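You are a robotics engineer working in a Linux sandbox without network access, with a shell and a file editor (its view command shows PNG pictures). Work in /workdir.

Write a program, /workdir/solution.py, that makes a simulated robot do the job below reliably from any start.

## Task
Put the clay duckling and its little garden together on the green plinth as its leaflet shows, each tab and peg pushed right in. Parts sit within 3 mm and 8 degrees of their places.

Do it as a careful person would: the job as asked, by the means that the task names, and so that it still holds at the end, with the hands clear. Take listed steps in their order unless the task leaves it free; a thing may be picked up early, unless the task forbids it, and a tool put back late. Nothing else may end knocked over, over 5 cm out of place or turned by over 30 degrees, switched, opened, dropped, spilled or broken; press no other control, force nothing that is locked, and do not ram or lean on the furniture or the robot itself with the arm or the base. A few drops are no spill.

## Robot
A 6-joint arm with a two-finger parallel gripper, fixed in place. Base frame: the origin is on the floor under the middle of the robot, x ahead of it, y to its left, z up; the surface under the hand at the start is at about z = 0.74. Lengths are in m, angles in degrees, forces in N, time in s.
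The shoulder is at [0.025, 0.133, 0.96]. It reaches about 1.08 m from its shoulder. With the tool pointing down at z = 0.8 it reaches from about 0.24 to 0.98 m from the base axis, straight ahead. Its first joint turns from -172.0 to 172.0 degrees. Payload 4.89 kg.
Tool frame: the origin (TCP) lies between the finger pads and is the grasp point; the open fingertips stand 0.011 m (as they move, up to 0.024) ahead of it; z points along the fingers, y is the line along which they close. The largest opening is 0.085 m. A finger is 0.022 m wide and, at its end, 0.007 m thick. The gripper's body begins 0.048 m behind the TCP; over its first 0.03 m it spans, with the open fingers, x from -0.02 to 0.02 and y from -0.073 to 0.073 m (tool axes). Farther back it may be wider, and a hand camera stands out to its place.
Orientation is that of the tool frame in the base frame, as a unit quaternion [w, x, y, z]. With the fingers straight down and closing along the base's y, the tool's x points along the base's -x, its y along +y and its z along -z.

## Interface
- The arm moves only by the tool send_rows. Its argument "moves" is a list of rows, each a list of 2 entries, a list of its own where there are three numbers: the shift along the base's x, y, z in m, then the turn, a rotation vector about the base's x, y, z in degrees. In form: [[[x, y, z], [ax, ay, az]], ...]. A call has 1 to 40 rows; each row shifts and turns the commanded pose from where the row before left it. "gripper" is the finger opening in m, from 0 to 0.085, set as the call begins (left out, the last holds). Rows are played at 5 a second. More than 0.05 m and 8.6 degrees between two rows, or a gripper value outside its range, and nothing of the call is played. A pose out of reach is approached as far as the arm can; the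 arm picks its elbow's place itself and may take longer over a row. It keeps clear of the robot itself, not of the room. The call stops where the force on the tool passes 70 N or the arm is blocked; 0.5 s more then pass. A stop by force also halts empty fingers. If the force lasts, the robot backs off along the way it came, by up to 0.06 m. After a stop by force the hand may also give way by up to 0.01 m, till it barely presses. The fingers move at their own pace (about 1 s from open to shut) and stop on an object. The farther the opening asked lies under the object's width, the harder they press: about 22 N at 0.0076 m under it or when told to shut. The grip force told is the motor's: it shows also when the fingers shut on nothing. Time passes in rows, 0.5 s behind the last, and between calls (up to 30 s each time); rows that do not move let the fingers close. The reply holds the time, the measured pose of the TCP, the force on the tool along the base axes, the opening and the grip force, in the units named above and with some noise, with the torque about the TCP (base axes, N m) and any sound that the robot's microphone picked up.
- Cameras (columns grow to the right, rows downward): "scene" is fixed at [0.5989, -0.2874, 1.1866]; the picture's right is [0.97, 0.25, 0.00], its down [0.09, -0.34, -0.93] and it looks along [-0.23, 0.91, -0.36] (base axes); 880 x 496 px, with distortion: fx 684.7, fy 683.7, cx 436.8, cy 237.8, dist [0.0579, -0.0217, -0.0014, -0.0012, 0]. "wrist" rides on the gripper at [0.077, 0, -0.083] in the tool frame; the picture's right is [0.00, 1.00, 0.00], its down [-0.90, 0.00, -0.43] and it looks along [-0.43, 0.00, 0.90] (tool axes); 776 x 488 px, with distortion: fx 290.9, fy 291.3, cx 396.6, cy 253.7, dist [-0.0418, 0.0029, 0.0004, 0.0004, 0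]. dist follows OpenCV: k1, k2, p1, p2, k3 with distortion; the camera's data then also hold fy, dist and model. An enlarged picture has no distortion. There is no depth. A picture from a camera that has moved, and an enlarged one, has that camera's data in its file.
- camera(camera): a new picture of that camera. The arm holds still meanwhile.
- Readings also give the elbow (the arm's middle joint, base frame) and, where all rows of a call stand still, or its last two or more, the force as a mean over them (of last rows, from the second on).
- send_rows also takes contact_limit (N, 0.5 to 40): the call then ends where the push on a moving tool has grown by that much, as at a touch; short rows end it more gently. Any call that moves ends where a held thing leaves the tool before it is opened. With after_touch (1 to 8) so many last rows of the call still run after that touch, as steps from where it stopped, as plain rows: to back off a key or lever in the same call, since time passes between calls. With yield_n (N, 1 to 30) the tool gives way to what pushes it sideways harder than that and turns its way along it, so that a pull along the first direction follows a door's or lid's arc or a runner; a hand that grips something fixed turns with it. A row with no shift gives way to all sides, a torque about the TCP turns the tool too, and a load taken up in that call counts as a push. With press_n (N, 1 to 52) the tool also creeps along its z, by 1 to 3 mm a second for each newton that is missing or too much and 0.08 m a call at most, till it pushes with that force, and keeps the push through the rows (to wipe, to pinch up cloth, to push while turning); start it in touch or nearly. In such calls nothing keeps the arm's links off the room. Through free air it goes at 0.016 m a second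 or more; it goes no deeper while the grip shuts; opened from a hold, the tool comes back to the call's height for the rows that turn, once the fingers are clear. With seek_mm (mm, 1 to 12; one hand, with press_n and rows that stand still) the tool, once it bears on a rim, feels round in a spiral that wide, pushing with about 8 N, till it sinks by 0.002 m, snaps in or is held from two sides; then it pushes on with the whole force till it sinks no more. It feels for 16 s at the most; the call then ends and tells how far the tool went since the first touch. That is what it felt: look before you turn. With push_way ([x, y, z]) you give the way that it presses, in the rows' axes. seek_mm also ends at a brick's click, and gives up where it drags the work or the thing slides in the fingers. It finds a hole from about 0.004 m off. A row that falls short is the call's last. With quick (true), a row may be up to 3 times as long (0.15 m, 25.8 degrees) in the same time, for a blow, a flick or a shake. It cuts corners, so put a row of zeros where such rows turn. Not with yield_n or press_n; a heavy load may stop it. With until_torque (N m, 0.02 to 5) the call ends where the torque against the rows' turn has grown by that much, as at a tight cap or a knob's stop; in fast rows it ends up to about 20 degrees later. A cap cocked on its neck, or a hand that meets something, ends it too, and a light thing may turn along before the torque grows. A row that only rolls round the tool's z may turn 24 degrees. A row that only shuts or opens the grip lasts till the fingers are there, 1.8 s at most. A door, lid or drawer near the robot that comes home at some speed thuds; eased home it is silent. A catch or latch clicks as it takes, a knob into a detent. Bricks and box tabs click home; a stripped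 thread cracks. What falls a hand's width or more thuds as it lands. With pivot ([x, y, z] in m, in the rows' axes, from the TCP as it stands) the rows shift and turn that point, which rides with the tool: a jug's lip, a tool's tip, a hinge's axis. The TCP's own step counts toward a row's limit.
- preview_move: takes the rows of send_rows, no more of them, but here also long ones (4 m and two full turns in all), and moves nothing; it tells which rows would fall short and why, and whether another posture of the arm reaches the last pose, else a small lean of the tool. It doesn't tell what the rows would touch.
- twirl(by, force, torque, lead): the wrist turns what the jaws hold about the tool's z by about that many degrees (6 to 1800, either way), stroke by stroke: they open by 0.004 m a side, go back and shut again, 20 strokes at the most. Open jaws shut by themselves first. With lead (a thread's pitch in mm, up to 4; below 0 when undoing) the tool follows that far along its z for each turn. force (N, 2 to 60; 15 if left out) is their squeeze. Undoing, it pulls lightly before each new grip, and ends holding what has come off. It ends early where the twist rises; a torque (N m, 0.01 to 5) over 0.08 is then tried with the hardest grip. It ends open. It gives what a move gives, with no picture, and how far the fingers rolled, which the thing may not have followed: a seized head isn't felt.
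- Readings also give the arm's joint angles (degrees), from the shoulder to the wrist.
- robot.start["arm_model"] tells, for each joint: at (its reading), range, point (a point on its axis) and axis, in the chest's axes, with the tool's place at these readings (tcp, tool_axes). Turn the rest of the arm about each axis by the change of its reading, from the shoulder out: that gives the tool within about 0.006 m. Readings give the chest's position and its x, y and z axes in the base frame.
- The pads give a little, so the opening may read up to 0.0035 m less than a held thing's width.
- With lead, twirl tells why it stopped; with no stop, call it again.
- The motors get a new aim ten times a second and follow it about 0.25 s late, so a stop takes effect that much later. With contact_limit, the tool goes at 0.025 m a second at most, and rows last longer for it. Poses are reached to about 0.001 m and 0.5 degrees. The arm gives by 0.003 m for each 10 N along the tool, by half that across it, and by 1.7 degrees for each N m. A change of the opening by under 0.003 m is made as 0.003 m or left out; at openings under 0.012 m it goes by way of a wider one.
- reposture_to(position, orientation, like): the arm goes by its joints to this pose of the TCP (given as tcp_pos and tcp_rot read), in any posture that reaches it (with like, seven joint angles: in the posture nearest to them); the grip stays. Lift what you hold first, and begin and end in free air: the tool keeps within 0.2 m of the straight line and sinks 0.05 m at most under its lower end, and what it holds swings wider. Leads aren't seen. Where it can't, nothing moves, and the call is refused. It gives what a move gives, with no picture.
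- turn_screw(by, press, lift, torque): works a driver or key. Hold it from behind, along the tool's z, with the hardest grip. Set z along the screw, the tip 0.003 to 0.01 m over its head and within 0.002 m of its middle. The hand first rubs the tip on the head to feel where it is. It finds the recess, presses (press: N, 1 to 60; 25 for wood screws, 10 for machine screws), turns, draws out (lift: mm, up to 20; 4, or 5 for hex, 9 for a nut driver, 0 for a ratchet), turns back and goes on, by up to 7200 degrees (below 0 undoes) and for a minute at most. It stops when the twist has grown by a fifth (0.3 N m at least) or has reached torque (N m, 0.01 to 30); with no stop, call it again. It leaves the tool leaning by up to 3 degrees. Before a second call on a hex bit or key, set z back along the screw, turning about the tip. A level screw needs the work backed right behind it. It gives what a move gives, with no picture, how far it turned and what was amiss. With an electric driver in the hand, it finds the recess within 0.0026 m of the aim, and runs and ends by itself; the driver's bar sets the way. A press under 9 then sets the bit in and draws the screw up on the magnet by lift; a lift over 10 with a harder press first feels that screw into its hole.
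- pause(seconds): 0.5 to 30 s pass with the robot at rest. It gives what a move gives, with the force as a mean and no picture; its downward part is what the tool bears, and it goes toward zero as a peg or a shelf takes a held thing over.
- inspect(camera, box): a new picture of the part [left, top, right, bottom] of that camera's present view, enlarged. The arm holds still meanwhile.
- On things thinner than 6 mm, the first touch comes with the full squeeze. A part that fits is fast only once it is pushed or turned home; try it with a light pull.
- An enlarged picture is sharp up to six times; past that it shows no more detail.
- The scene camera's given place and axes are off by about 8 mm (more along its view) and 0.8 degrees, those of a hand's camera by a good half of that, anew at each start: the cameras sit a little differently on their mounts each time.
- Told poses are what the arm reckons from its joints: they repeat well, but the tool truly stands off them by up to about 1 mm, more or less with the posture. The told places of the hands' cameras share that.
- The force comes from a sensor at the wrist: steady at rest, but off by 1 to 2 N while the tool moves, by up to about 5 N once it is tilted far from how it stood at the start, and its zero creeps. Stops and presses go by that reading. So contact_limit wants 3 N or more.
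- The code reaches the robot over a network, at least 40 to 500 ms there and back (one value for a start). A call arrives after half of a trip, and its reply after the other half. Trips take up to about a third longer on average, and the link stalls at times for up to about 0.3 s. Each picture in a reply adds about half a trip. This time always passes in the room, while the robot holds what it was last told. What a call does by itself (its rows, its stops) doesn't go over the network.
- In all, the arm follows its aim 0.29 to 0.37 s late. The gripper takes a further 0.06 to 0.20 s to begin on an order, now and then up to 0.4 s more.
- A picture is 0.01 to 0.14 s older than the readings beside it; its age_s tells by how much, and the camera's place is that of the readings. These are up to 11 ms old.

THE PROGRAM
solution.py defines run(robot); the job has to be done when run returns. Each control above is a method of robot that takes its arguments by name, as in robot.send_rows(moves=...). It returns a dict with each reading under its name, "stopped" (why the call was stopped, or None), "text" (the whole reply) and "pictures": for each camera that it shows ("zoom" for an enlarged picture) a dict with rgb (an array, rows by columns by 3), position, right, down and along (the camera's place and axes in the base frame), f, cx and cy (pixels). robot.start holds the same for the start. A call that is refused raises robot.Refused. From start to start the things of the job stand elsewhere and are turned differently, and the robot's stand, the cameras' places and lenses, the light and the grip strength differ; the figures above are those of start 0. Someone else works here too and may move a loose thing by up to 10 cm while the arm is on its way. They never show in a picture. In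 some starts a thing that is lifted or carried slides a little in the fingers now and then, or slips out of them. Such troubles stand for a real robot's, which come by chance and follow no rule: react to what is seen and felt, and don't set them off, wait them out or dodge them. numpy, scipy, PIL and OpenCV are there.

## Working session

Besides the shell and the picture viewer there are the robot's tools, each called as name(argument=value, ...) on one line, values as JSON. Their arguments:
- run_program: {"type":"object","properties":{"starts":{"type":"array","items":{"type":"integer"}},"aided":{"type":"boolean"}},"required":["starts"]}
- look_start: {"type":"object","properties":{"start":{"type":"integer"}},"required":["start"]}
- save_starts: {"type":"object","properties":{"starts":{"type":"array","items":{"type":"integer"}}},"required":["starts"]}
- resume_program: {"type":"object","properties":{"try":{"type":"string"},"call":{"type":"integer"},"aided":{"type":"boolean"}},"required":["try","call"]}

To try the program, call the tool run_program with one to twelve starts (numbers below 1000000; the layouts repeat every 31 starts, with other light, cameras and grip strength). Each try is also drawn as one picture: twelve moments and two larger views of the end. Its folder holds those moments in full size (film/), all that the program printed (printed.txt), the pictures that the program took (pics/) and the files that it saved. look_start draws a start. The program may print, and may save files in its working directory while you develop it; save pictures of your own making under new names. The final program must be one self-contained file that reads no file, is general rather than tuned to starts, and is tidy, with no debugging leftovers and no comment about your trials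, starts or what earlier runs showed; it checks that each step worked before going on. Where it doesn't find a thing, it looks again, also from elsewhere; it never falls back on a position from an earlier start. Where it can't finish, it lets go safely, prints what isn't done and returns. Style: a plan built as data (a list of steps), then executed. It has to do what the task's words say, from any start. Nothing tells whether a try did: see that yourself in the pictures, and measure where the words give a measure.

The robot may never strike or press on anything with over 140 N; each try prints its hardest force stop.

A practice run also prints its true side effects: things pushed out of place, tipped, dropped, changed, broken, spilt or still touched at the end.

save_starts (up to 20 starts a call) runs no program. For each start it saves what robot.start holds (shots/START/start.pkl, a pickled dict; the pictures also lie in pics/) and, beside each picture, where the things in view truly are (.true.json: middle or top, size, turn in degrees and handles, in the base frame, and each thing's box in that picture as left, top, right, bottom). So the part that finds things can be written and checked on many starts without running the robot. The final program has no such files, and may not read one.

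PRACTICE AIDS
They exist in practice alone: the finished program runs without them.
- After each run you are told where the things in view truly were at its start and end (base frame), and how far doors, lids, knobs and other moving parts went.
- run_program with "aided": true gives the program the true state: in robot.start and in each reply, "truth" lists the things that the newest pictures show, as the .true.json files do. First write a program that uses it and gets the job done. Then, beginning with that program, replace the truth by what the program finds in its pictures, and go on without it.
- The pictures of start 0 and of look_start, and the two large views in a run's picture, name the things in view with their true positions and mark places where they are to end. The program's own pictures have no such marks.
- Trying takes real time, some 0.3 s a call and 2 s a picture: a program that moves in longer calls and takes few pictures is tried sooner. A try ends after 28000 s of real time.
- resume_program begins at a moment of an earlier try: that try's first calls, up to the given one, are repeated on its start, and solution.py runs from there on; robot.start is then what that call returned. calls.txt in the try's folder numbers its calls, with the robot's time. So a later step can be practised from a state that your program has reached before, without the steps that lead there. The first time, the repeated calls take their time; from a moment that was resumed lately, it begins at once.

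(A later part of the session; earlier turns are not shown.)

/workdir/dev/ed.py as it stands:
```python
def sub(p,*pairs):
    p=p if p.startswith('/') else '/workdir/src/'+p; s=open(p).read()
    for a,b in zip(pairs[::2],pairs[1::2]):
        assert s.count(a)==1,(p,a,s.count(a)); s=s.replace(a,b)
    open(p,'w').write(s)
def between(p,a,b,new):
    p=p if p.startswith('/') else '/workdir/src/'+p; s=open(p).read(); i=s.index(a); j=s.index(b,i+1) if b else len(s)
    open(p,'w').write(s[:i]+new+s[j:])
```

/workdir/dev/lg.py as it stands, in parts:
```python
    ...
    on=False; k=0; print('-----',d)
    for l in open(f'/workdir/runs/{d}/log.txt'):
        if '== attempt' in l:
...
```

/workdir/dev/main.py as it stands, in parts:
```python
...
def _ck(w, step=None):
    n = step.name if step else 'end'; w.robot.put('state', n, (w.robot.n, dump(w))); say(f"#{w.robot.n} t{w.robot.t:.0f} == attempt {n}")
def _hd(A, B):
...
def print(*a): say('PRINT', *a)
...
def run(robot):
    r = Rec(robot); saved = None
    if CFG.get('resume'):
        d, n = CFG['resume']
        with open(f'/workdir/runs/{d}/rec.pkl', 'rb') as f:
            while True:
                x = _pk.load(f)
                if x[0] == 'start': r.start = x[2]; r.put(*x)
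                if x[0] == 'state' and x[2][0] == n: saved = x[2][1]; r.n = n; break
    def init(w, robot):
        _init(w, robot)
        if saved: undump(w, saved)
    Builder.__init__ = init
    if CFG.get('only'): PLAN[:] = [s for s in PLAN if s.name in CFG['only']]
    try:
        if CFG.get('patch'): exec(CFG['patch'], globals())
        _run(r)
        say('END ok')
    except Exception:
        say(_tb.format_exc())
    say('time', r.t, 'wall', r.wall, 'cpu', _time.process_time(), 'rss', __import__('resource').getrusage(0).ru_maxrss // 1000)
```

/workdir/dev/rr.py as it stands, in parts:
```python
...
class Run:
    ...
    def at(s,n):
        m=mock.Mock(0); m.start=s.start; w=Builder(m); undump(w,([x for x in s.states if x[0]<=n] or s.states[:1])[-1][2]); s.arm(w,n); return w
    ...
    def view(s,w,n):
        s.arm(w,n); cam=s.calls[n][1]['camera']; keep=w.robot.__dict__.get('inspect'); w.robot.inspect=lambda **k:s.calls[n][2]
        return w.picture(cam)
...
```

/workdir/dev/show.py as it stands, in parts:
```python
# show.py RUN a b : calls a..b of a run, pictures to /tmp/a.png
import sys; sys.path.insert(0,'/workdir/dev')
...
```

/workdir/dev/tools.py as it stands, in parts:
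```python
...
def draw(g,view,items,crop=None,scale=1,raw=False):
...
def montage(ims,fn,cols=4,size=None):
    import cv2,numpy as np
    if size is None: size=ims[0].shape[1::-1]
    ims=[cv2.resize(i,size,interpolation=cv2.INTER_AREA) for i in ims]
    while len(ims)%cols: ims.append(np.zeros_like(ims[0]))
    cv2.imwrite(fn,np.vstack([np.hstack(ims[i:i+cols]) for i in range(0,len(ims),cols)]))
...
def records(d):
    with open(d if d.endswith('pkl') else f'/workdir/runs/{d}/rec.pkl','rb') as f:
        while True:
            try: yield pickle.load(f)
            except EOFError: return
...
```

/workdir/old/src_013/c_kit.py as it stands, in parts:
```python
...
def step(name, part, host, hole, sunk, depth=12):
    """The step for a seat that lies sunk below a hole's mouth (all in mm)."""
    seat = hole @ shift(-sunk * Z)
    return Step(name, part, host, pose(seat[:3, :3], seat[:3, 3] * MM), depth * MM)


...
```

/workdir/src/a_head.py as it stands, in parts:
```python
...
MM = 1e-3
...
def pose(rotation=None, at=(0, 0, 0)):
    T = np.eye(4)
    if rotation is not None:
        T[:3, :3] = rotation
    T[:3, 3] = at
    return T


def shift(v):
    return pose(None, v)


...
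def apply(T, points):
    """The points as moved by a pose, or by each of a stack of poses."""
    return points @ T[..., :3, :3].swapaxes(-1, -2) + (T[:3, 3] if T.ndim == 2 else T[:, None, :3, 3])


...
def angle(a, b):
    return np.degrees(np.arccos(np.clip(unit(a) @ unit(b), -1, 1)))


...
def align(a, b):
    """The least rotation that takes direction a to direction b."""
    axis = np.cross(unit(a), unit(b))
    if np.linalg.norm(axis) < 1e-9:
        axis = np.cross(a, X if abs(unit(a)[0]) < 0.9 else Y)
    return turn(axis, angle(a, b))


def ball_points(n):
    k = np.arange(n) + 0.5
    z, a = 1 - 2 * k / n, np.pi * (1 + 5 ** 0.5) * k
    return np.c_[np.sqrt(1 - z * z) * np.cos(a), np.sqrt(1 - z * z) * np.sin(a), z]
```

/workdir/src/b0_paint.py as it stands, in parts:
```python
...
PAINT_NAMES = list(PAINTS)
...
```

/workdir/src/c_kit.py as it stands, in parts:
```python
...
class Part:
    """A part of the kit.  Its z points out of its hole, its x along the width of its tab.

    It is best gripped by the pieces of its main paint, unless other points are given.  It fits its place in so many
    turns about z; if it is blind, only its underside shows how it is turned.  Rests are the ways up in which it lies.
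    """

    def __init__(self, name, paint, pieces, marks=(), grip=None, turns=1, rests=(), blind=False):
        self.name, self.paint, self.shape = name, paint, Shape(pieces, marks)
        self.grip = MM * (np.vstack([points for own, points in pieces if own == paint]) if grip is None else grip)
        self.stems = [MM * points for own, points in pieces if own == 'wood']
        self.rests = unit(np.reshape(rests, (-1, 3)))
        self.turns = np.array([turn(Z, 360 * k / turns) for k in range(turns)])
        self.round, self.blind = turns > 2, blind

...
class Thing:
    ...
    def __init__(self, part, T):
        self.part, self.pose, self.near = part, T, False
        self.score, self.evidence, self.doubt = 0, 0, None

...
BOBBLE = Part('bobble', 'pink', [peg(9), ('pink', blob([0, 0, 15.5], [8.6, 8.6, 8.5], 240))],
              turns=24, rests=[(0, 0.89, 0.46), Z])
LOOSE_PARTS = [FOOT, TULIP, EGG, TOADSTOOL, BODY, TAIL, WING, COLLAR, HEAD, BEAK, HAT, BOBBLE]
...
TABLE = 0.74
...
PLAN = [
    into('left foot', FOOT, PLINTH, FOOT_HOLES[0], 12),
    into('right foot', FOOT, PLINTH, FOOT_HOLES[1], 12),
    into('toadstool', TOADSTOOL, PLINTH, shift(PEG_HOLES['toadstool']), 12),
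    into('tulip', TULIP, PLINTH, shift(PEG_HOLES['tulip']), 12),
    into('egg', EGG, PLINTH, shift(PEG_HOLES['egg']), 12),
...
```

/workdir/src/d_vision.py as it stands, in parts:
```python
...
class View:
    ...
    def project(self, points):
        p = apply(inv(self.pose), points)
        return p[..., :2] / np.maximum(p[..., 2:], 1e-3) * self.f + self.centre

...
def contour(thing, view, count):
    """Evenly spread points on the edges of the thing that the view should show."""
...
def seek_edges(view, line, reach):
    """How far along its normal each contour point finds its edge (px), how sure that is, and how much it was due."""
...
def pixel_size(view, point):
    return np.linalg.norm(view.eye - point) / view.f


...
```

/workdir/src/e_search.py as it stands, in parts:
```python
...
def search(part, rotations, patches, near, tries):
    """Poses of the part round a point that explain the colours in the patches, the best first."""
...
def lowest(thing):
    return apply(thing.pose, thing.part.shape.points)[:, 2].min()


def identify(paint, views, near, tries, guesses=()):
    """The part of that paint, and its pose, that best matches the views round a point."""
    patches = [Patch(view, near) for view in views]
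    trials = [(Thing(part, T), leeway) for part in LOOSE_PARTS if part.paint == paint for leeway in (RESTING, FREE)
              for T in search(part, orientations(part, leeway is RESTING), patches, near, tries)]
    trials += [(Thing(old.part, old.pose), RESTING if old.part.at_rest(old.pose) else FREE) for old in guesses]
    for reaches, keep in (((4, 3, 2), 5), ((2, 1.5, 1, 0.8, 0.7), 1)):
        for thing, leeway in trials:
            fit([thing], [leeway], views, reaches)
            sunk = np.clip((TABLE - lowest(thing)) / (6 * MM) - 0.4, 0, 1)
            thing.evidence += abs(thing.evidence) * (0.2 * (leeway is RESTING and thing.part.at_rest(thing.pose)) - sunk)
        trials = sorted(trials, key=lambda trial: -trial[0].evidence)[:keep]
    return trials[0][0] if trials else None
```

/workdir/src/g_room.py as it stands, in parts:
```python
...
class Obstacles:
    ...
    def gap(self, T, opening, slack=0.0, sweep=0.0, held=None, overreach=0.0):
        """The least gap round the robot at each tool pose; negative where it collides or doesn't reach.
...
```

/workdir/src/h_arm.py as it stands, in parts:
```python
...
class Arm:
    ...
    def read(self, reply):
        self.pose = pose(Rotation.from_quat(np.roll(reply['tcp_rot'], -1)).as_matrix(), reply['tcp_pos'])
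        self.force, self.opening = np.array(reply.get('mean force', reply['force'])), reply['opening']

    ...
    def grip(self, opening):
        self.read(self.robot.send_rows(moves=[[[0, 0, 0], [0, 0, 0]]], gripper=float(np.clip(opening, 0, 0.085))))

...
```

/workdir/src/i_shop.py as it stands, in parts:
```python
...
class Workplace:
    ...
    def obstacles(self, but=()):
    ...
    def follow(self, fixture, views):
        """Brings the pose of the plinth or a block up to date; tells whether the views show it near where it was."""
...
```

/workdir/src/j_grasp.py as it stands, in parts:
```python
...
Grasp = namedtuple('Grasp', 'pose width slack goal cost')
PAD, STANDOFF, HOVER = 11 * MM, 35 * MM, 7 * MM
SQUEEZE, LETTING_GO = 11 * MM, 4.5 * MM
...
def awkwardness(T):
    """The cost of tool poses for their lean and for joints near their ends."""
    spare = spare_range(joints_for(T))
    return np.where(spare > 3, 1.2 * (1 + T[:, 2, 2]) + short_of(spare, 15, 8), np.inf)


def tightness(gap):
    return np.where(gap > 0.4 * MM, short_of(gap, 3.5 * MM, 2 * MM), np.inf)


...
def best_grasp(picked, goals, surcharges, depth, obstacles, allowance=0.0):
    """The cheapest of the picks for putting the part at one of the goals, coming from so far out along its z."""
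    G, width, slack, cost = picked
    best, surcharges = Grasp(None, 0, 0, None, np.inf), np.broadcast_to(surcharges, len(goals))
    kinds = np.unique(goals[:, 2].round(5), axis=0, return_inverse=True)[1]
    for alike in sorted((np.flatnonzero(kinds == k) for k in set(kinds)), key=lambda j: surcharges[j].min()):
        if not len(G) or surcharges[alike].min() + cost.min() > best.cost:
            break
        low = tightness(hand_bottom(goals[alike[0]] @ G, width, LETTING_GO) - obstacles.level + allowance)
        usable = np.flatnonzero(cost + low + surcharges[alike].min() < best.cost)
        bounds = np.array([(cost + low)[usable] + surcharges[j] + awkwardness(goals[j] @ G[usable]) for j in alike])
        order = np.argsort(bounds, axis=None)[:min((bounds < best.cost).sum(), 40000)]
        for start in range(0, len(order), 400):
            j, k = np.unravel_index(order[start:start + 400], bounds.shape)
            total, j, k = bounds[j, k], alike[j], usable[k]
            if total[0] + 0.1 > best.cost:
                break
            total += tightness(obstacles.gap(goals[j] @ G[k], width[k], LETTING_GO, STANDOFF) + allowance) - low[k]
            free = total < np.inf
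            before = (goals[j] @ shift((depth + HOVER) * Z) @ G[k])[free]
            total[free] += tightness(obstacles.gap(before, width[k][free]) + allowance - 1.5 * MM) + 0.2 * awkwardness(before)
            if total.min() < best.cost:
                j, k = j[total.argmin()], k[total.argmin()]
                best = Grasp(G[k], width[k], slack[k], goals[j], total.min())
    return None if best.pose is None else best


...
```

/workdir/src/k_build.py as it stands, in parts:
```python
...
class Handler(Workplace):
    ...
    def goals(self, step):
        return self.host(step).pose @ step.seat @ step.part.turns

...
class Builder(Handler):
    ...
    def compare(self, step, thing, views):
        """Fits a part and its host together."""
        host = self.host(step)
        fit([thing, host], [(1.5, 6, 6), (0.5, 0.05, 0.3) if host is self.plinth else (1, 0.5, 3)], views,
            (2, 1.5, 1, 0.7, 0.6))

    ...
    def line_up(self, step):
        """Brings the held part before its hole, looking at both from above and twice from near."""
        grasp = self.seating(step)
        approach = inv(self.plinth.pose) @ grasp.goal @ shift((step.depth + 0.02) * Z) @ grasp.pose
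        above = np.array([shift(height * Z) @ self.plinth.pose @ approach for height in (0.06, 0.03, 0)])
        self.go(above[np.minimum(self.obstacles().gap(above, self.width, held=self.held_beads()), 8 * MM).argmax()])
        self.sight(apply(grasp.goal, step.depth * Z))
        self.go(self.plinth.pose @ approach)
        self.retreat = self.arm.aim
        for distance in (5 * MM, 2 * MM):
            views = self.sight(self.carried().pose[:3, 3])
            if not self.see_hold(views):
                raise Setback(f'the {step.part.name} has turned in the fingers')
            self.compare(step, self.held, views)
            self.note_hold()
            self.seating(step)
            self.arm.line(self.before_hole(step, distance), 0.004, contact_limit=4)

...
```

```bash
cd /workdir && cat > /tmp/e.py <<'E'
exec(open('/workdir/dev/ed.py').read())
sub('j_grasp.py','PAD, STANDOFF, HOVER = 11 * MM, 35 * MM, 7 * MM','PAD, STANDOFF, HOVER, APPROACH = 11 * MM, 35 * MM, 7 * MM, 20 * MM',
'''            before = (goals[j] @ shift((depth + HOVER) * Z) @ G[k])[free]
            total[free] += tightness(obstacles.gap(before, width[k][free]) + allowance - 1.5 * MM) + 0.2 * awkwardness(before)
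''','''            before, farther = ((goals[j] @ shift((depth + way) * Z) @ G[k])[free] for way in (HOVER, APPROACH))
            total[free] += tightness(obstacles.gap(before, width[k][free]) + allowance - 1.5 * MM)
            total[free] += 0.3 * awkwardness(farther)
''')
sub('k_build.py','shift((step.depth + 0.02) * Z) @ grasp.pose','shift((step.depth + APPROACH) * Z) @ grasp.pose')
E
python3 /tmp/e.py; cat > dev/takes.py <<'E'
# takes.py RUNS-glob part : every grasp of that part with its outcome
import sys,re,glob
for d in sorted(glob.glob('/workdir/runs/'+sys.argv[1])):
    L=open(d+'/log.txt').read().split('== attempt')
    for a in L:
        f=re.search(r'#(\d+) t\d+ find \S+ (\w+) s(\S+) t(\S+) y\S+( r\S+)?',a); gs=re.findall(r'grasp_for \S+ (\w+) (cost.*)',a)
        if not f or not gs or not re.search(sys.argv[2],gs[-1][0]): continue
        p=re.search(r'PRINT [^:]*: (.*)',a); sh=re.findall(r'see_hold \S+ (\w+) .* r\[(.*?)\]',a)
        rot=[round(sum(float(x)**2 for x in s[1].split())**.5) for s in sh]
        print(d[-11:].split('/')[-1],f[1],gs[-1][0],'t'+f[4],f[5] or '',re.sub(r' +',' ',gs[-1][1]).replace('goal ',''),rot,'**'+p[1][-28:] if p else '')
E
python3 dev/takes.py '017*' foot | sort -k4,4 -s
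```

```text
017_start13 200 foot t110.7  cost 25.7 w25.3 lean 60>33 z0.751 t51 y[ 0.06 -0.6 0.8 ] [2] 
017_start4 117 foot t148.8  cost 30.7 w24.6 lean 30>61 z0.756 t81 y[-0.71 0.49 -0.5 ] [3] 
017_start6 48 foot t154.3  cost 27.7 w22.0 lean 45>64 z0.757 t70 y[-0.89 -0.12 0.43] [] **he held thing left the tool)
017_start13 241 foot t162.5  cost 24.7 w23.2 lean 45>45 z0.753 t74 y[ 0.99 0.04 -0.13] [] **the fingers missed the foot
017_start6 122 foot t162.5  cost 23.7 w22.8 lean 52>46 z0.750 t64 y[ 0.96 0.28 -0.07] [] **the fingers missed the foot
017_start4 73 foot t162.6  cost 22.2 w22.4 lean 52>46 z0.750 t64 y[ 0.92 0.4 -0.02] [] **the fingers missed the foot
017_start13 256 foot t162.7  cost 26.1 w22.4 lean 52>46 z0.750 t64 y[ 0.93 0.37 -0.03] [] **the fingers missed the foot
017_start4 87 foot t162.7  cost 29.0 w25.2 lean 52>58 z0.763 t89 y[0.4 0.9 0.19] [2] 
017_start6 169 foot t162.7  cost 30.0 w9.1 lean 17>61 z0.755 t89 y[-1. 0. 0.] [2] 
017_start6 76 foot t162.9  cost 20.1 w23.2 lean 30>60 z0.750 t74 y[-0.99 -0.07 0.12] [] **the fingers missed the foot
017_start6 92 foot t162.9  cost 22.1 w22.3 lean 38>61 z0.747 t64 y[-0.92 -0.38 -0. ] [] **the fingers missed the foot
017_start1 159 foot t163.0  cost 27.0 w23.2 lean 60>30 z0.750 t74 y[ 0.99 0.05 -0.13] [] **the fingers missed the foot
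017_start13 287 foot t163.0  cost 28.1 w9.1 lean 53>38 z0.753 t74 y[1. 0. 0.] [2] 
017_start1 174 foot t163.1  cost 28.7 w23.1 lean 30>60 z0.753 t74 y[-0.99 -0.13 0.11] [1] 
017_start1 143 foot t163.4  cost 24.6 w23.2 lean 30>61 z0.750 t74 y[-0.99 -0.05 0.13] [] **the fingers missed the foot
017_start6 106 foot t164.0  cost 21.2 w23.1 lean 53>37 z0.753 t75 y[ 0.99 -0.13 0. ] [] **the fingers missed the foot
017_start6 137 foot t164.5  cost 29.0 w25.1 lean 52>58 z0.763 t90 y[ 0.46 -0.86 -0.22] [1] 
017_start9 74 foot t44.1  cost 4.3 w23.3 lean 53>8 z0.751 t0 y[1. 0. 0.] [1, 2, 2] 
017_start14 50 foot t44.7  cost 9.7 w23.3 lean 0>0 z0.741 t45 y[-1. 0. 0.] [0] 
017_start9 30 foot t44.8  cost 5.6 w23.3 lean 45>0 z0.751 t0 y[1. 0. 0.] [1, 2, 0] 
017_start12 30 foot t44.9  cost 4.9 w23.3 lean 0>0 z0.741 t45 y[1. 0. 0.] [2] 
017_start2 49 foot t44.9  cost 4.1 w23.3 lean 45>0 z0.750 t0 y[-1. 0. -0.] [1] **he held thing left the tool)
017_start3 101 foot t45.0  cost 8.4 w23.3 lean 8>8 z0.741 t45 y[-1. 0. 0.] [1] 
017_start7 92 foot t45.0  cost 5.8 w23.2 lean 0>0 z0.741 t45 y[-1. 0.04 -0.04] [2] 
017_start12 56 foot t45.1  cost 3.5 w23.3 lean 45>0 z0.751 t0 y[1. 0. 0.] [1, 1, 2] 
017_start5 70 foot t45.1  cost 4.0 w23.3 lean 45>0 z0.751 t0 y[-1. 0. -0.] [0, 2, 1] 
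017_start1 55 foot t45.2  cost 4.4 w23.3 lean 45>0 z0.750 t0 y[-1. 0. 0.] [0, 2, 1] 
017_start10 53 foot t45.2  cost 3.9 w23.3 lean 45>0 z0.750 t0 y[-1. 0. 0.] [1, 1, 2] 
017_start14 119 foot t45.2  cost 4.1 w23.3 lean 53>7 z0.750 t0 y[1. 0. 0.] [1, 1, 1] 
017_start4 30 foot t45.4  cost 4.3 w23.3 lean 45>0 z0.750 t0 y[-1. 0. -0.] [2, 1, 1] 
017_start4 142 foot t45.4  cost 4.8 w23.3 lean 53>7 z0.750 t0 y[1. 0. 0.] [1, 0, 3] 
017_start7 49 foot t45.5  cost 4.3 w23.3 lean 45>0 z0.751 t0 y[-1. 0. 0.] [0, 1, 2] 
017_start6 190 foot t45.6  cost 5.2 w23.3 lean 45>2 z0.751 t0 y[ 1. 0.04 -0.04] [1, 1, 1] 
017_start7 30 foot t45.7  cost 7.9 w23.1 lean 0>0 z0.741 t46 y[-0.99 0.12 -0.01] [1] 
017_start7 121 foot t45.8  cost 3.8 w23.3 lean 52>7 z0.751 t0 y[ 1. 0. -0.01] [1, 1, 1] 
017_start6 30 foot t48.4  cost 8.1 w22.3 lean 0>0 z0.741 t48 y[-0.92 -0.38 0.06] [1] 
017_start5 30 foot t48.5  cost 7.2 w22.3 lean 3>3 z0.741 t49 y[-0.92 -0.38 -0. ] [3] 
017_start12 99 foot t48.6  cost 12.6 w24.9 lean 22>23 z0.741 t49 y[ 0.34 0.7 -0.63] [15] 
017_start1 30 foot t48.8  cost 5.2 w22.3 lean 3>3 z0.741 t49 y[-0.92 -0.38 -0. ] [2] 
017_start1 203 foot t48.9  cost 14.5 w22.3 lean 3>3 z0.741 t49 y[-0.92 -0.38 0. ] [2] 
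017_start5 115 foot t49.0  cost 6.4 w22.7 lean 53>4 z0.751 t0 y[ 0.95 0.32 -0.01] [2, 1, 1] 
017_start12 125 foot t49.1  cost 8.1 w22.8 lean 52>4 z0.751 t0 y[0.96 0.29 0.03] [1, 1, 0] 
017_start14 76 foot t49.1  cost 5.1 w22.3 lean 53>3 z0.750 t0 y[ 0.92 0.38 -0. ] [1, 1, 1] 
017_start3 30 foot t49.1  cost 7.7 w22.3 lean 3>3 z0.741 t49 y[0.92 0.38 0. ] [2] 
017_start3 120 foot t49.1  cost 5.7 w22.3 lean 53>4 z0.750 t0 y[ 0.92 0.38 -0. ] [1, 2, 1] 
017_start1 97 foot t49.2  cost 7.5 w22.3 lean 0>0 z0.741 t49 y[-0.92 -0.38 0.07] [1] 
017_start10 235 foot t49.2  cost 6.4 w22.7 lean 52>3 z0.750 t0 y[ 0.95 0.33 -0.01] [2, 1, 1] 
017_start13 30 foot t49.2  cost 3.8 w22.3 lean 53>3 z0.750 t0 y[ 0.92 0.38 -0. ] [4, 1, 1] 
017_start13 169 foot t49.2  cost 5.7 w22.5 lean 53>4 z0.750 t0 y[ 0.94 0.35 -0.04] [1] **he held thing left the tool)
017_start10 30 foot t49.3  cost 9.7 w22.3 lean 8>16 z0.744 t45 y[ 0.92 0.38 -0. ] [1] 
017_start10 96 foot t49.4  cost 18.3 w22.9 lean 45>45 z0.742 t49 y[-0.97 -0.26 0. ] [] **the fingers missed the foot
017_start13 314 foot t49.4  cost 9.9 w22.7 lean 53>3 z0.751 t0 y[0.95 0.31 0.01] [1, 1, 3] 
017_start14 30 foot t49.4  cost 6.6 w22.3 lean 3>3 z0.742 t49 y[-0.92 -0.38 -0. ] [2] 
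017_start2 30 foot t49.4  cost 14.4 w24.9 lean 38>24 z0.741 t45 y[-0.41 -0.68 0.61] [2] 
017_start3 56 foot t49.4  cost 8.8 w22.3 lean 45>6 z0.750 t0 y[-0.92 -0.38 0.07] [2, 2, 2] 
017_start1 228 foot t49.5  cost 10.5 w22.3 lean 60>12 z0.750 t0 y[ 0.93 0.37 -0.08] [2, 1, 1] 
017_start2 121 foot t49.5  cost 8.0 w22.3 lean 3>3 z0.742 t50 y[0.92 0.38 0. ] [2] 
017_start2 148 foot t49.8  cost 7.1 w22.7 lean 52>3 z0.750 t0 y[0.95 0.31 0. ] [5, 2, 0] 
017_start5 48 foot t49.9  cost 12.7 w22.3 lean 8>16 z0.744 t45 y[-0.92 -0.38 0. ] [3] 
017_start6 235 foot t49.9  cost 6.7 w22.4 lean 52>5 z0.751 t0 y[ 0.93 0.37 -0.06] [1, 3, 1] 
017_start1 116 foot t50.0  cost 6.9 w22.8 lean 60>10 z0.750 t0 y[0.96 0.29 0.04] [] **he held thing left the tool)
017_start13 84 foot t70.4  cost 27.8 w23.8 lean 15>60 z0.749 t32 y[ 0.39 -0.04 -0.92] [11] 
017_start10 182 foot t75.3  cost 19.6 w21.9 lean 45>45 z0.744 t75 y[ 0.11 -0.72 -0.69] [5] 
017_start2 79 foot t75.8  cost 8.4 w25.6 lean 15>61 z0.750 t0 y[0.38 0.92 0. ] [1, 0, 1] 
017_start10 209 foot t76.0  cost 22.5 w25.9 lean 7>62 z0.742 t48 y[ 0.41 -0.48 0.78] [1] 
017_start13 117 foot t77.1  cost 20.9 w25.3 lean 60>37 z0.749 t45 y[-0.44 -0.63 0.64] [] **the fingers missed the foot
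017_start13 128 foot t77.3  cost 20.3 w25.5 lean 8>60 z0.742 t40 y[ 0.43 0.58 -0.69] [] **the fingers missed the foot
017_start13 144 foot t78.6  cost 21.3 w25.4 lean 37>59 z0.749 t45 y[ 0.4 0.62 -0.68] [2] 
017_start13 73 foot t94.8  cost 31.8 w24.2 lean 23>45 z0.752 t61 y[-0.37 -0.82 -0.43] [] **the fingers missed the foot
```

```bash
cd /workdir && python3 dev/takes.py '017*' wing | sed 's/017_start//'
```

```text
1 480 wing t83.0  r18 cost 16.4 w10.0 lean 4>25 z0.756 t102 y[-0.92 0.38 0. ] [8] 
1 504 wing t83.5  r-14 cost 13.3 w21.9 lean 23>12 z0.791 t59 y[0.97 0.24 0.01] [2, 3, 0] 
1 548 wing t83.3  r17 cost 18.7 w43.2 lean 30>50 z0.761 t102 y[ 0.46 -0.03 -0.89] [] **the fingers missed the wing
1 563 wing t82.8  r-14 cost 17.5 w42.2 lean 30>7 z0.756 t102 y[0.54 0.02 0.84] [] **the fingers missed the wing
1 580 wing t83.3  r17 cost 22.0 w44.0 lean 23>42 z0.761 t102 y[-0.37 -0. 0.93] [] **the fingers missed the wing
1 595 wing t81.7  r-12 cost 8.6 w22.4 lean 38>18 z0.790 t61 y[-0.99 -0.13 -0. ] [4, 4, 1] 
10 548 wing t83.2  r17 cost 17.0 w22.3 lean 2>21 z0.756 t102 y[ 0.97 -0.26 0. ] [1] 
10 577 wing t83.3  r17 cost 20.6 w21.6 lean 23>15 z0.791 t60 y[-0.95 0.3 -0.02] [1, 0, 0] 
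10 623 wing t83.2  r17 cost 17.2 w22.3 lean 3>21 z0.756 t102 y[ 0.97 -0.26 0. ] [1] 
10 653 wing t101.9  r6 cost 5.3 w22.5 lean 60>19 z0.791 t60 y[ 1. -0.09 0.02] [1, 2, 0] 
12 382 wing t83.4  r16 cost 15.0 w21.8 lean 23>13 z0.791 t61 y[-0.97 0.26 0. ] [1, 0, 0] 
12 425 wing t103.5  r4 cost 12.6 w44.7 lean 0>0 z0.754 t104 y[-0.17 0.24 0.95] [] **the fingers missed the wing
12 436 wing t102.9  r4 cost 15.6 w45.0 lean 0>0 z0.753 t103 y[-0.1 0.23 0.97] [] **the fingers missed the wing
12 447 wing t85.3  r-15 cost 21.1 w44.6 lean 8>8 z0.745 t85 y[-0.27 -0.15 0.95] [] **the fingers missed the wing
12 464 wing t85.6  r-15 cost 22.5 w43.0 lean 0>0 z0.745 t86 y[-0.4 -0.18 0.9 ] [] **the fingers missed the wing
12 475 wing t84.8  r-15 cost 23.8 w40.3 lean 0>0 z0.744 t85 y[-0.57 -0.23 0.79] [] **the fingers missed the wing
12 486 wing t80.5  r3 cost 7.2 w22.5 lean 0>0 z0.742 t81 y[ 1. -0.05 -0.06] [0] 
12 506 wing t80.6  r6 cost 3.8 w22.4 lean 15>8 z0.791 t59 y[ 0.99 -0.11 0.06] [1, 3, 1] 
13 550 wing t101.5  r6 cost 8.4 w22.5 lean 30>12 z0.790 t60 y[-0.99 0.1 -0.04] [1, 1, 0] 
13 592 wing t83.0  r17 cost 18.6 w22.3 lean 8>28 z0.756 t102 y[-0.97 0.26 0. ] [0] 
13 617 wing t83.1  r18 cost 21.3 w22.3 lean 3>21 z0.756 t102 y[ 0.97 -0.26 0. ] [] **the fingers missed the wing
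13 633 wing t85.0  r-16 cost 15.3 w21.8 lean 23>13 z0.790 t60 y[ 0.97 0.26 -0. ] [] **the fingers missed the wing
13 646 wing t84.8  r-16 cost 17.7 w21.6 lean 60>39 z0.790 t60 y[0.96 0.26 0.13] [0] **ng has turned in the fingers
13 669 wing t82.7  r-14 cost 13.0 w22.6 lean 16>15 z0.790 t60 y[1. 0. 0.] [0, 5, 5] **nnot be set in as it is held
13 703 wing t82.9  r18 cost 21.1 w43.7 lean 0>23 z0.761 t102 y[ 0.41 -0.01 -0.91] [1, 1] 
13 734 wing t97.2  r-11 cost 14.3 w22.1 lean 60>23 z0.790 t60 y[ 0.98 0.19 -0.09] [2, 2, 0] 
14 387 wing t101.8  r6 cost 9.5 w22.5 lean 0>0 z0.756 t102 y[-0.99 0.09 -0.06] [1] 
14 420 wing t101.5  r6 cost 4.8 w22.5 lean 60>18 z0.791 t59 y[ 0.99 -0.1 0.02] [1, 3, 1] 
14 462 wing t83.3  r18 cost 24.2 w46.0 lean 45>60 z0.761 t102 y[ 0.06 0.1 -0.99] [1] 
14 490 wing t83.0  r18 cost 20.5 w10.0 lean 5>25 z0.756 t102 y[-0.92 0.38 0. ] [8] 
14 513 wing t101.9  r6 cost 5.1 w22.5 lean 60>19 z0.790 t61 y[ 0.99 -0.1 0.03] [1, 11, 1] 
2 389 wing t97.1  r-11 cost 14.4 w45.8 lean 7>8 z0.750 t97 y[ 0.1 -0.1 -0.99] [1] 
2 419 wing t97.0  r-11 cost 9.3 w22.4 lean 60>23 z0.790 t59 y[ 0.99 0.13 -0. ] [1, 0, 0] 
2 460 wing t83.3  r17 cost 18.8 w43.4 lean 15>12 z0.761 t102 y[ 0.44 -0.03 -0.9 ] [] **the fingers missed the wing
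2 476 wing t83.3  r17 cost 21.2 w45.5 lean 7>18 z0.761 t102 y[ 0.21 0.06 -0.98] [1] 
2 503 wing t82.5  r18 cost 21.6 w22.3 lean 3>22 z0.756 t102 y[ 0.97 -0.26 0. ] [1] 
2 532 wing t83.2  r17 cost 25.6 w22.3 lean 2>21 z0.756 t102 y[ 0.97 -0.26 0. ] [0] 
2 565 wing t82.9  r17 cost 21.7 w21.8 lean 23>13 z0.790 t61 y[ 0.97 -0.26 0. ] [] **the fingers missed the wing
2 578 wing t84.5  r-15 cost 18.6 w22.3 lean 0>13 z0.753 t97 y[0.97 0.26 0. ] [] **he held thing left the tool)
2 608 wing t83.1  r18 cost 19.7 w10.0 lean 5>25 z0.756 t102 y[ 0.92 -0.38 0. ] [0] **ng has turned in the fingers
2 636 wing t83.3  r18 cost 21.8 w43.2 lean 0>33 z0.753 t97 y[ 0.46 -0.04 -0.89] [0, 0] 
2 665 wing t102.0  r6 cost 7.6 w22.5 lean 60>20 z0.790 t61 y[ 0.99 -0.1 -0.02] [0, 1, 1] 
3 377 wing t102.1  r6 cost 7.9 w22.5 lean 38>7 z0.791 t60 y[ 0.99 -0.1 -0. ] [1, 4, 2] 
3 418 wing t83.3  r18 cost 16.6 w10.0 lean 5>25 z0.756 t102 y[ 0.92 -0.38 0. ] [0] **ng has turned in the fingers
3 447 wing t82.9  r-13 cost 9.8 w22.0 lean 52>33 z0.790 t60 y[0.97 0.22 0.09] [0, 1, 2, 0] 
5 354 wing t101.6  r5 cost 7.2 w22.6 lean 30>13 z0.791 t59 y[1. 0. 0.] [1, 4, 1] 
6 487 wing t83.0  r17 cost 16.2 w22.3 lean 3>21 z0.756 t102 y[ 0.97 -0.26 0. ] [1] 
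6 518 wing t82.8  r17 cost 20.2 w10.0 lean 5>25 z0.756 t102 y[ 0.92 -0.38 -0. ] [1] 
6 544 wing t102.1  r5 cost 4.9 w22.5 lean 60>17 z0.791 t59 y[ 1. -0.08 0.04] [1, 15, 2] 
6 586 wing t82.2  r17 cost 19.1 w22.2 lean 38>58 z0.756 t102 y[ 0.96 -0.29 -0.01] [1] **he held thing left the tool)
6 614 wing t101.6  r5 cost 11.9 w22.6 lean 5>5 z0.756 t102 y[1. 0. 0.] [0] 
6 642 wing t102.5  r6 cost 6.8 w22.5 lean 60>18 z0.790 t61 y[ 0.99 -0.1 0.04] [1, 0, 0] 
9 379 wing t101.8  r6 cost 6.1 w22.5 lean 38>7 z0.791 t59 y[-0.99 0.1 0.01] [1, 1, 1] 
9 421 wing t83.0  r17 cost 16.7 w22.3 lean 2>21 z0.756 t102 y[-0.97 0.26 -0. ] [0] 
9 451 wing t82.5  r18 cost 19.7 w21.5 lean 23>15 z0.790 t61 y[ 0.95 -0.3 -0.02] [] **the fingers missed the wing
9 465 wing t84.6  r-15 cost 15.0 w21.8 lean 30>14 z0.790 t61 y[-0.97 -0.26 0. ] [] **the fingers missed the wing
9 479 wing t83.8  r-15 cost 13.8 w22.6 lean 17>15 z0.790 t61 y[1. 0. 0.] [] **the fingers missed the wing
9 491 wing t101.4  r-5 cost 7.4 w22.5 lean 60>20 z0.790 t61 y[ 1. 0.08 -0.03] [0, 1, 0] 
```

```bash
cd /workdir && cat > dev/fling.py <<'E'
# how far parts truly moved between attempts that ended in a miss or slip
import sys,re,glob; sys.path.insert(0,'/workdir/dev')
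from tools import *
import numpy as np
for d in sorted(glob.glob('/workdir/runs/'+sys.argv[1])):
    txt=open(d+'/log.txt').read(); ev=[(int(m[2]),m[1]) for m in re.finditer(r'PRINT ([^\n]*(?:missed|left the tool|turned in)[^\n]*)\n#(\d+)',txt)]
    if not ev: continue
    n=0; T={}
    for r in records(d+'/rec.pkl'):
        if r[0] in('start','state'): continue
        n+=1
        if r[2].get('truth') and r[0]=='inspect': T[n]=r[2]['truth']
    for k,msg in ev:
        name=msg.split(':')[0].split()[-1]; b=max(i for i in T if i<=k); 
        tool=None
        before=[np.array(x['centre']) for x in T[b] if name in x['name']]
        later=[np.array(x['centre']) for i in sorted(T) if k<i<k+24 for x in T[i] if name in x['name']]
        if not before or not later: print(d[-11:],k,msg,'?'); continue
        new=[p for p in later if min(np.linalg.norm(p-q) for q in before)>.0015]
        if new: p=new[0]; print(d[-11:],k,msg[:10],msg[-20:],'moved',round(min(np.linalg.norm((p-q)[:2]) for q in before)*1000),'z',p[2])
E
python3 dev/fling.py '017*'
```

```text
/017_start1 126 right foot thing left the tool) moved 50 z 0.751
/017_start1 154 right foot gers missed the foot moved 7 z 0.751
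/017_start1 169 right foot gers missed the foot moved 9 z 0.751
/017_start1 558 left wing: gers missed the wing moved 5 z 0.746
/017_start1 575 left wing: gers missed the wing moved 6 z 0.746
/017_start1 590 left wing: gers missed the wing moved 6 z 0.746
017_start10 108 right foot gers missed the foot moved 7 z 0.748
017_start12 431 left wing: gers missed the wing moved 3 z 0.747
017_start12 442 left wing: gers missed the wing moved 6 z 0.746
017_start12 459 left wing: gers missed the wing moved 5 z 0.746
017_start12 470 left wing: gers missed the wing moved 6 z 0.746
017_start12 481 left wing: gers missed the wing moved 3 z 0.746
017_start13 79 right foot gers missed the foot moved 6 z 0.749
017_start13 123 right foot gers missed the foot moved 10 z 0.748
017_start13 139 right foot gers missed the foot moved 11 z 0.748
017_start13 183 right foot thing left the tool) moved 14 z 0.772
017_start13 251 right foot gers missed the foot moved 13 z 0.751
017_start13 266 right foot gers missed the foot moved 12 z 0.751
017_start13 628 left wing: gers missed the wing moved 11 z 0.746
017_start13 641 left wing: gers missed the wing moved 11 z 0.746
017_start13 654 left wing: urned in the fingers moved 37 z 0.746
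/017_start2 62 left foot: thing left the tool) moved 64 z 0.748
/017_start2 471 left wing: gers missed the wing moved 6 z 0.746
/017_start2 573 left wing: gers missed the wing moved 12 z 0.746
/017_start2 590 left wing: thing left the tool) moved 40 z 0.746
/017_start2 591 left wing: thing left the tool) moved 40 z 0.746
/017_start2 618 left wing: urned in the fingers moved 33 z 0.746
/017_start3 429 left wing: urned in the fingers moved 62 z 0.746
/017_start3 606 beak: the  gers missed the beak moved 19 z 0.745
/017_start4 82 right foot gers missed the foot moved 17 z 0.751
/017_start4 237 tulip: the ers missed the tulip moved 12 z 0.747
/017_start4 592 tulip: the thing left the tool) moved 11 z 0.747
/017_start6 59 left foot: thing left the tool) moved 32 z 0.751
/017_start6 87 left foot: gers missed the foot moved 10 z 0.751
/017_start6 101 left foot: gers missed the foot moved 14 z 0.751
/017_start6 117 left foot: gers missed the foot moved 6 z 0.751
/017_start6 132 left foot: gers missed the foot moved 17 z 0.751
/017_start6 597 left wing: thing left the tool) moved 140 z 0.747
/017_start9 228 egg: the f ngers missed the egg moved 5 z 0.751
/017_start9 460 left wing: gers missed the wing moved 11 z 0.746
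/017_start9 474 left wing: gers missed the wing moved 11 z 0.746
/017_start9 486 left wing: gers missed the wing moved 3 z 0.747
```

```bash
cd /workdir && cat >> src/e_search.py <<'E'
E
cat > /tmp/e.py <<'E'
exec(open('/workdir/dev/ed.py').read())
sub('e_search.py','''def identify(''','''def stem_evidence(thing, view):
    """How much more of the outline of a part's stem is found in the view than would be by chance (m)."""
    line, pixel = contour(thing, view, 120), pixel_size(view, thing.middle)
    offset, sure, _ = seek_edges(view, line, 1.2 * MM / pixel)
    hits = np.minimum(sure / 0.3, 1) / (1 + (offset * pixel / MM) ** 2)
    return (hits - 0.3)[line.paint == PAINT_NAMES.index('wood')].sum() * line.spacing * pixel


def swivel(thing, views, loyalty):
    """Turns a ball about its centre to where its stem shows best, if that beats its present pose by the loyalty (m)."""
    noted, centre, trials = thing.pose, apply(thing.pose, thing.part.grip.mean(0)), []
    floor = min(lowest(thing), TABLE) - 2 * MM
    for axis in [noted[:3, 2], *ball_points(400)]:
        thing.pose = shift(centre) @ align(noted[:3, 2], axis) @ shift(-centre) @ noted
        if lowest(thing) > floor:
            trials.append((sum(stem_evidence(thing, view) for view in views) + (0 if trials else loyalty), thing.pose))
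    thing.pose = max(trials, key=lambda trial: trial[0])[1]
    return trials


def identify(''')
E
python3 /tmp/e.py; cat > /tmp/b.py <<'E'
exec(open('/workdir/dev/rr.py').read())
import re,pickle
out=[]
for d in sys.argv[1].split(','):
    txt=open(f'/workdir/runs/{d}/log.txt').read()
    ns=[int(m[1]) for m in re.finditer(r'#(\d+) t\d+ find \S+ bobble',txt)]
    if not ns: continue
    R=Run(d)
    for n in ns:
        w=R.at(n); t=[t for t in w.loose if t.part is BOBBLE][0]
        vs=[R.view(w,k) for k in (n-2,n)]
        t0=time.time(); old=t.pose; tr=swivel(t,vs,0); sc=np.array([x[0] for x in tr])*1000; ax=np.array([x[1][:3,2] for x in tr])
        far=ax@t.pose[:3,2]<np.cos(np.radians(30))
        print(d,n,'old %.1f best %.1f rival %.1f turned %.0f tilt %.0f'%(sc[0],sc.max(),sc[far].max(),angle(old[:3,2],t.pose[:3,2]),angle(t.pose[:3,2],Z)),'%.1fs'%(time.time()-t0),flush=True)
        for v in vs:
            im=draw(g,v,[t]); c=v.project(t.middle).astype(int); im=cv2.copyMakeBorder(im,60,60,60,60,0)[c[1]:c[1]+120,c[0]:c[0]+120].copy(); im=np.clip(im*1.3,0,255).astype(np.uint8); cv2.putText(im,f'{d[9:]}/{n}',(2,12),0,.4,(0,255,255)); out.append(im)
    del R
montage(out,'/tmp/a.png',10,(180,180))
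E
python3 /tmp/b.py 017_start1,017_start2,017_start3,017_start6,017_start9,017_start10,017_start12,017_start13,017_start14,016_start0,016_start8,016_start11
```

```text
017_start1 823 old 0.0 best 0.0 rival -3.1 turned 0 tilt 0 1.6s
017_start2 877 old 0.0 best 0.0 rival 0.0 turned 0 tilt 0 1.5s
017_start3 716 old 6.1 best 6.1 rival 0.0 turned 0 tilt 1 1.6s
017_start6 853 old 0.0 best 0.0 rival -0.3 turned 0 tilt 0 1.5s
017_start9 727 old -3.5 best 0.5 rival 0.0 turned 43 tilt 26 1.6s
017_start9 760 old -5.6 best 5.0 rival -0.1 turned 99 tilt 53 1.1s
017_start10 859 old 5.8 best 5.8 rival 0.0 turned 0 tilt 1 1.5s
017_start12 716 old 2.7 best 2.7 rival 0.0 turned 0 tilt 0 1.5s
017_start12 738 old -4.7 best 0.5 rival 0.2 turned 95 tilt 67 1.2s
017_start12 763 old -4.7 best 6.7 rival 3.7 turned 34 tilt 54 1.2s
017_start12 796 old -7.3 best 2.6 rival 1.0 turned 80 tilt 53 1.2s
017_start13 969 old 0.0 best 0.0 rival -2.7 turned 0 tilt 0 1.5s
017_start14 726 old 0.0 best 0.0 rival -2.0 turned 0 tilt 0 1.4s
016_start0 788 old 0.0 best 0.0 rival -2.6 turned 0 tilt 0 1.5s
016_start8 817 old 0.0 best 0.0 rival -2.3 turned 0 tilt 0 1.5s
016_start11 1009 old 0.0 best 0.0 rival -0.5 turned 0 tilt 0 1.5s
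```

View /tmp/a.png

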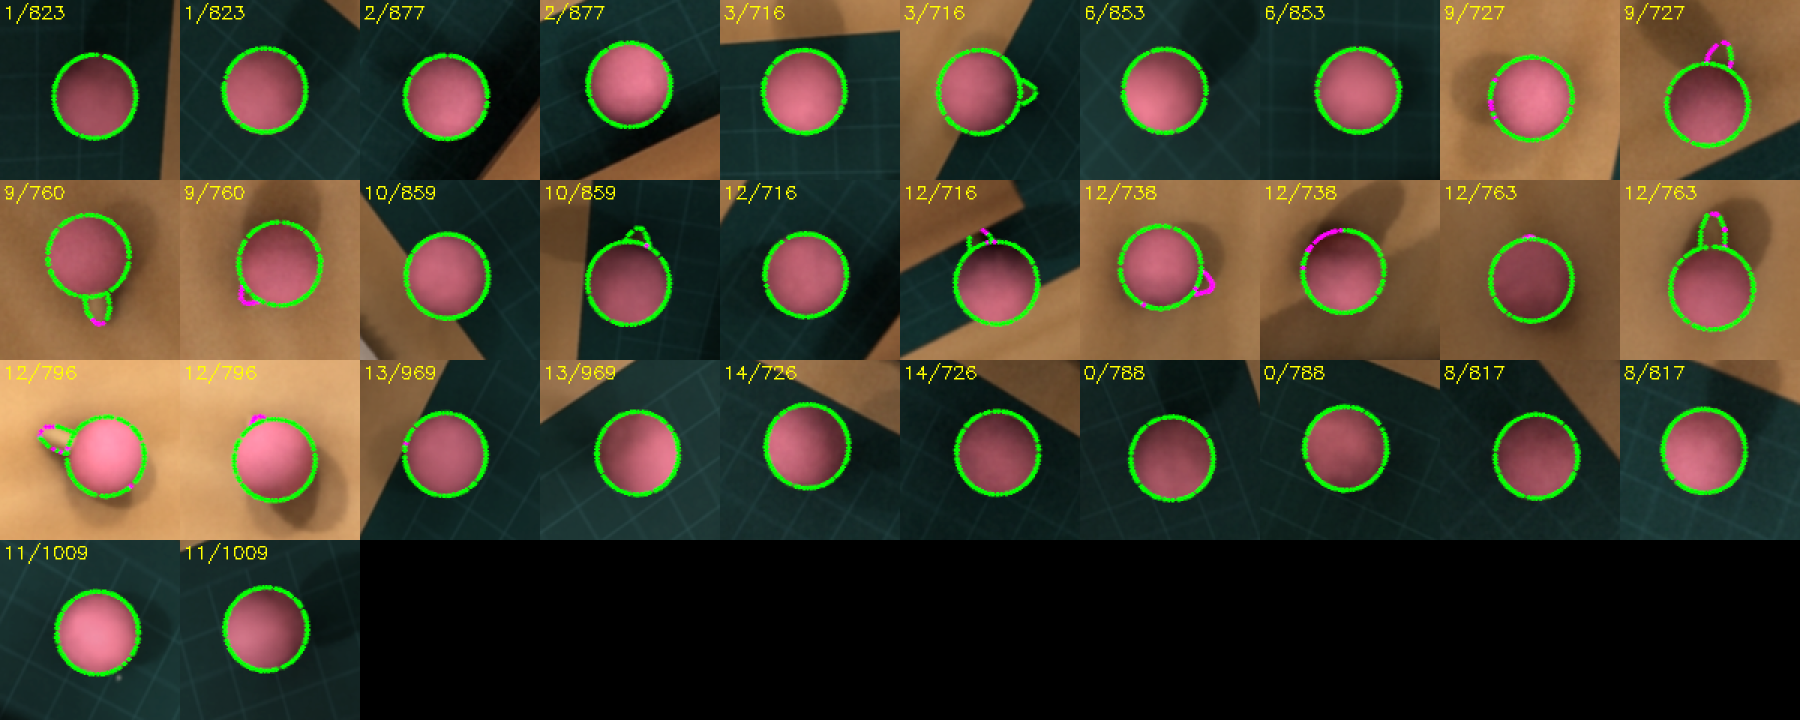

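```bash
cd /workdir && cat > /tmp/e.py <<'E'
exec(open('/workdir/dev/ed.py').read())
between('e_search.py','def swivel(','def identify(','''def swivel(thing, views, loyalty):
    """Turns a ball about its centre to where its stem shows best, if that beats its present pose by the loyalty (m)."""
    def evidence():
        return sum(stem_evidence(thing, view) for view in views)

    noted, centre, floor = thing.pose, apply(thing.pose, thing.part.grip.mean(0)), lowest(thing) - MM
    trials = [(max(evidence(), -MM) + loyalty, noted)]
    for axis in ball_points(600):
        thing.pose = shift(centre) @ align(noted[:3, 2], axis) @ shift(-centre) @ noted
        if lowest(thing) > (floor if floor < TABLE + 2 * MM else TABLE):
            trials.append((evidence(), thing.pose))
    thing.pose = max(trials, key=lambda trial: trial[0])[1]
    return trials


''')
sub('c_kit.py','''def __init__(self, name, paint, pieces, marks=(), grip=None, turns=1, rests=(), blind=False):''','''def __init__(self, name, paint, pieces, marks=(), grip=None, turns=1, rests=(), blind=False, ball=False):''',
'self.round, self.blind = turns > 2, blind','self.round, self.blind, self.ball = turns > 2, blind, ball',
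'''turns=24, rests=[(0, 0.89, 0.46), Z])''','''turns=24, rests=[(0, 0.89, 0.46), Z], ball=True)''',
'''turns about z; if it is blind, only its underside shows how it is turned.  Rests are the ways up in which it lies.''','''turns about z; if it is blind, only its underside shows how it is turned, and if it is a ball, only its stem does.
    Rests are the ways up in which it lies.''')
E
python3 /tmp/e.py; cat > /tmp/b2.py <<'E'
exec(open('/workdir/dev/rr.py').read())
import re,pickle
out=[]
for d in sys.argv[1].split(','):
    txt=open(f'/workdir/runs/{d}/log.txt').read()
    ns=[int(m[1]) for m in re.finditer(r'#(\d+) t\d+ compare \S+ bobble',txt)]
    if not ns: continue
    R=Run(d); last=max(s[0] for s in R.states)
    for n in ns[-2:]:
        w=R.at(10**6); t=w.done['bobble']
        ks=[k for k in range(n-(7 if n==ns[-1] else 1),n+1) if R.calls[k][0]=='inspect']
        vs=[R.view(w,k) for k in ks]; w.follow(w.plinth,vs); w.compare(PLAN[-1],t,vs)
        t0=time.time(); old=t.pose; tr=swivel(t,vs,0); sc=np.array([x[0] for x in tr])*1000; ax=np.array([x[1][:3,2] for x in tr])
        print(d,n,len(vs),'old %.1f best %.1f turned %.0f'%(sc[0],sc.max(),angle(old[:3,2],t.pose[:3,2])),'%.1fs'%(time.time()-t0),flush=True)
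        if sc.max()>1.5:
          for v in vs:
            im=draw(g,v,[t]); c=v.project(t.middle).astype(int); im=cv2.copyMakeBorder(im,60,60,60,60,0)[c[1]:c[1]+120,c[0]:c[0]+120].copy(); im=np.clip(im*1.3,0,255).astype(np.uint8); cv2.putText(im,f'{d[9:]}/{n}',(2,12),0,.4,(0,255,255)); out.append(im)
    del R
montage(out,'/tmp/a.png',10,(180,180))
E
python3 /tmp/b2.py 017_start1,017_start2,017_start3,017_start6,017_start9,017_start10,017_start12,017_start13,017_start14
```

```text
017_start1 857 2 old 0.0 best 3.9 turned 73 2.5s
017_start1 865 4 old 0.0 best 0.0 turned 0 5.2s
017_start2 909 2 old 0.0 best 1.1 turned 118 2.9s
017_start2 917 4 old 0.0 best 0.0 turned 0 5.4s
017_start3 747 2 old 0.0 best 2.2 turned 120 2.8s
017_start3 755 4 old 0.0 best 0.0 turned 0 5.2s
017_start6 884 2 old 0.0 best 0.0 turned 0 2.8s
017_start6 892 4 old 0.0 best 0.0 turned 0 5.2s
017_start9 792 2 old 0.0 best 16.1 turned 98 2.7s
017_start9 800 4 old 0.0 best 25.6 turned 106 5.5s
017_start10 890 2 old 0.0 best 0.0 turned 0 2.4s
017_start10 898 4 old 0.0 best 0.0 turned 0 5.3s
017_start12 829 2 old 0.0 best 14.1 turned 83 2.5s
017_start12 837 4 old 0.0 best 26.7 turned 84 4.9s
017_start13 1001 2 old 0.0 best 0.0 turned 0 2.5s
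017_start13 1009 4 old 0.0 best 0.0 turned 0 4.9s
017_start14 758 2 old 0.0 best 0.0 turned 0 2.7s
017_start14 766 4 old 0.0 best 0.0 turned 0 5.4s
```

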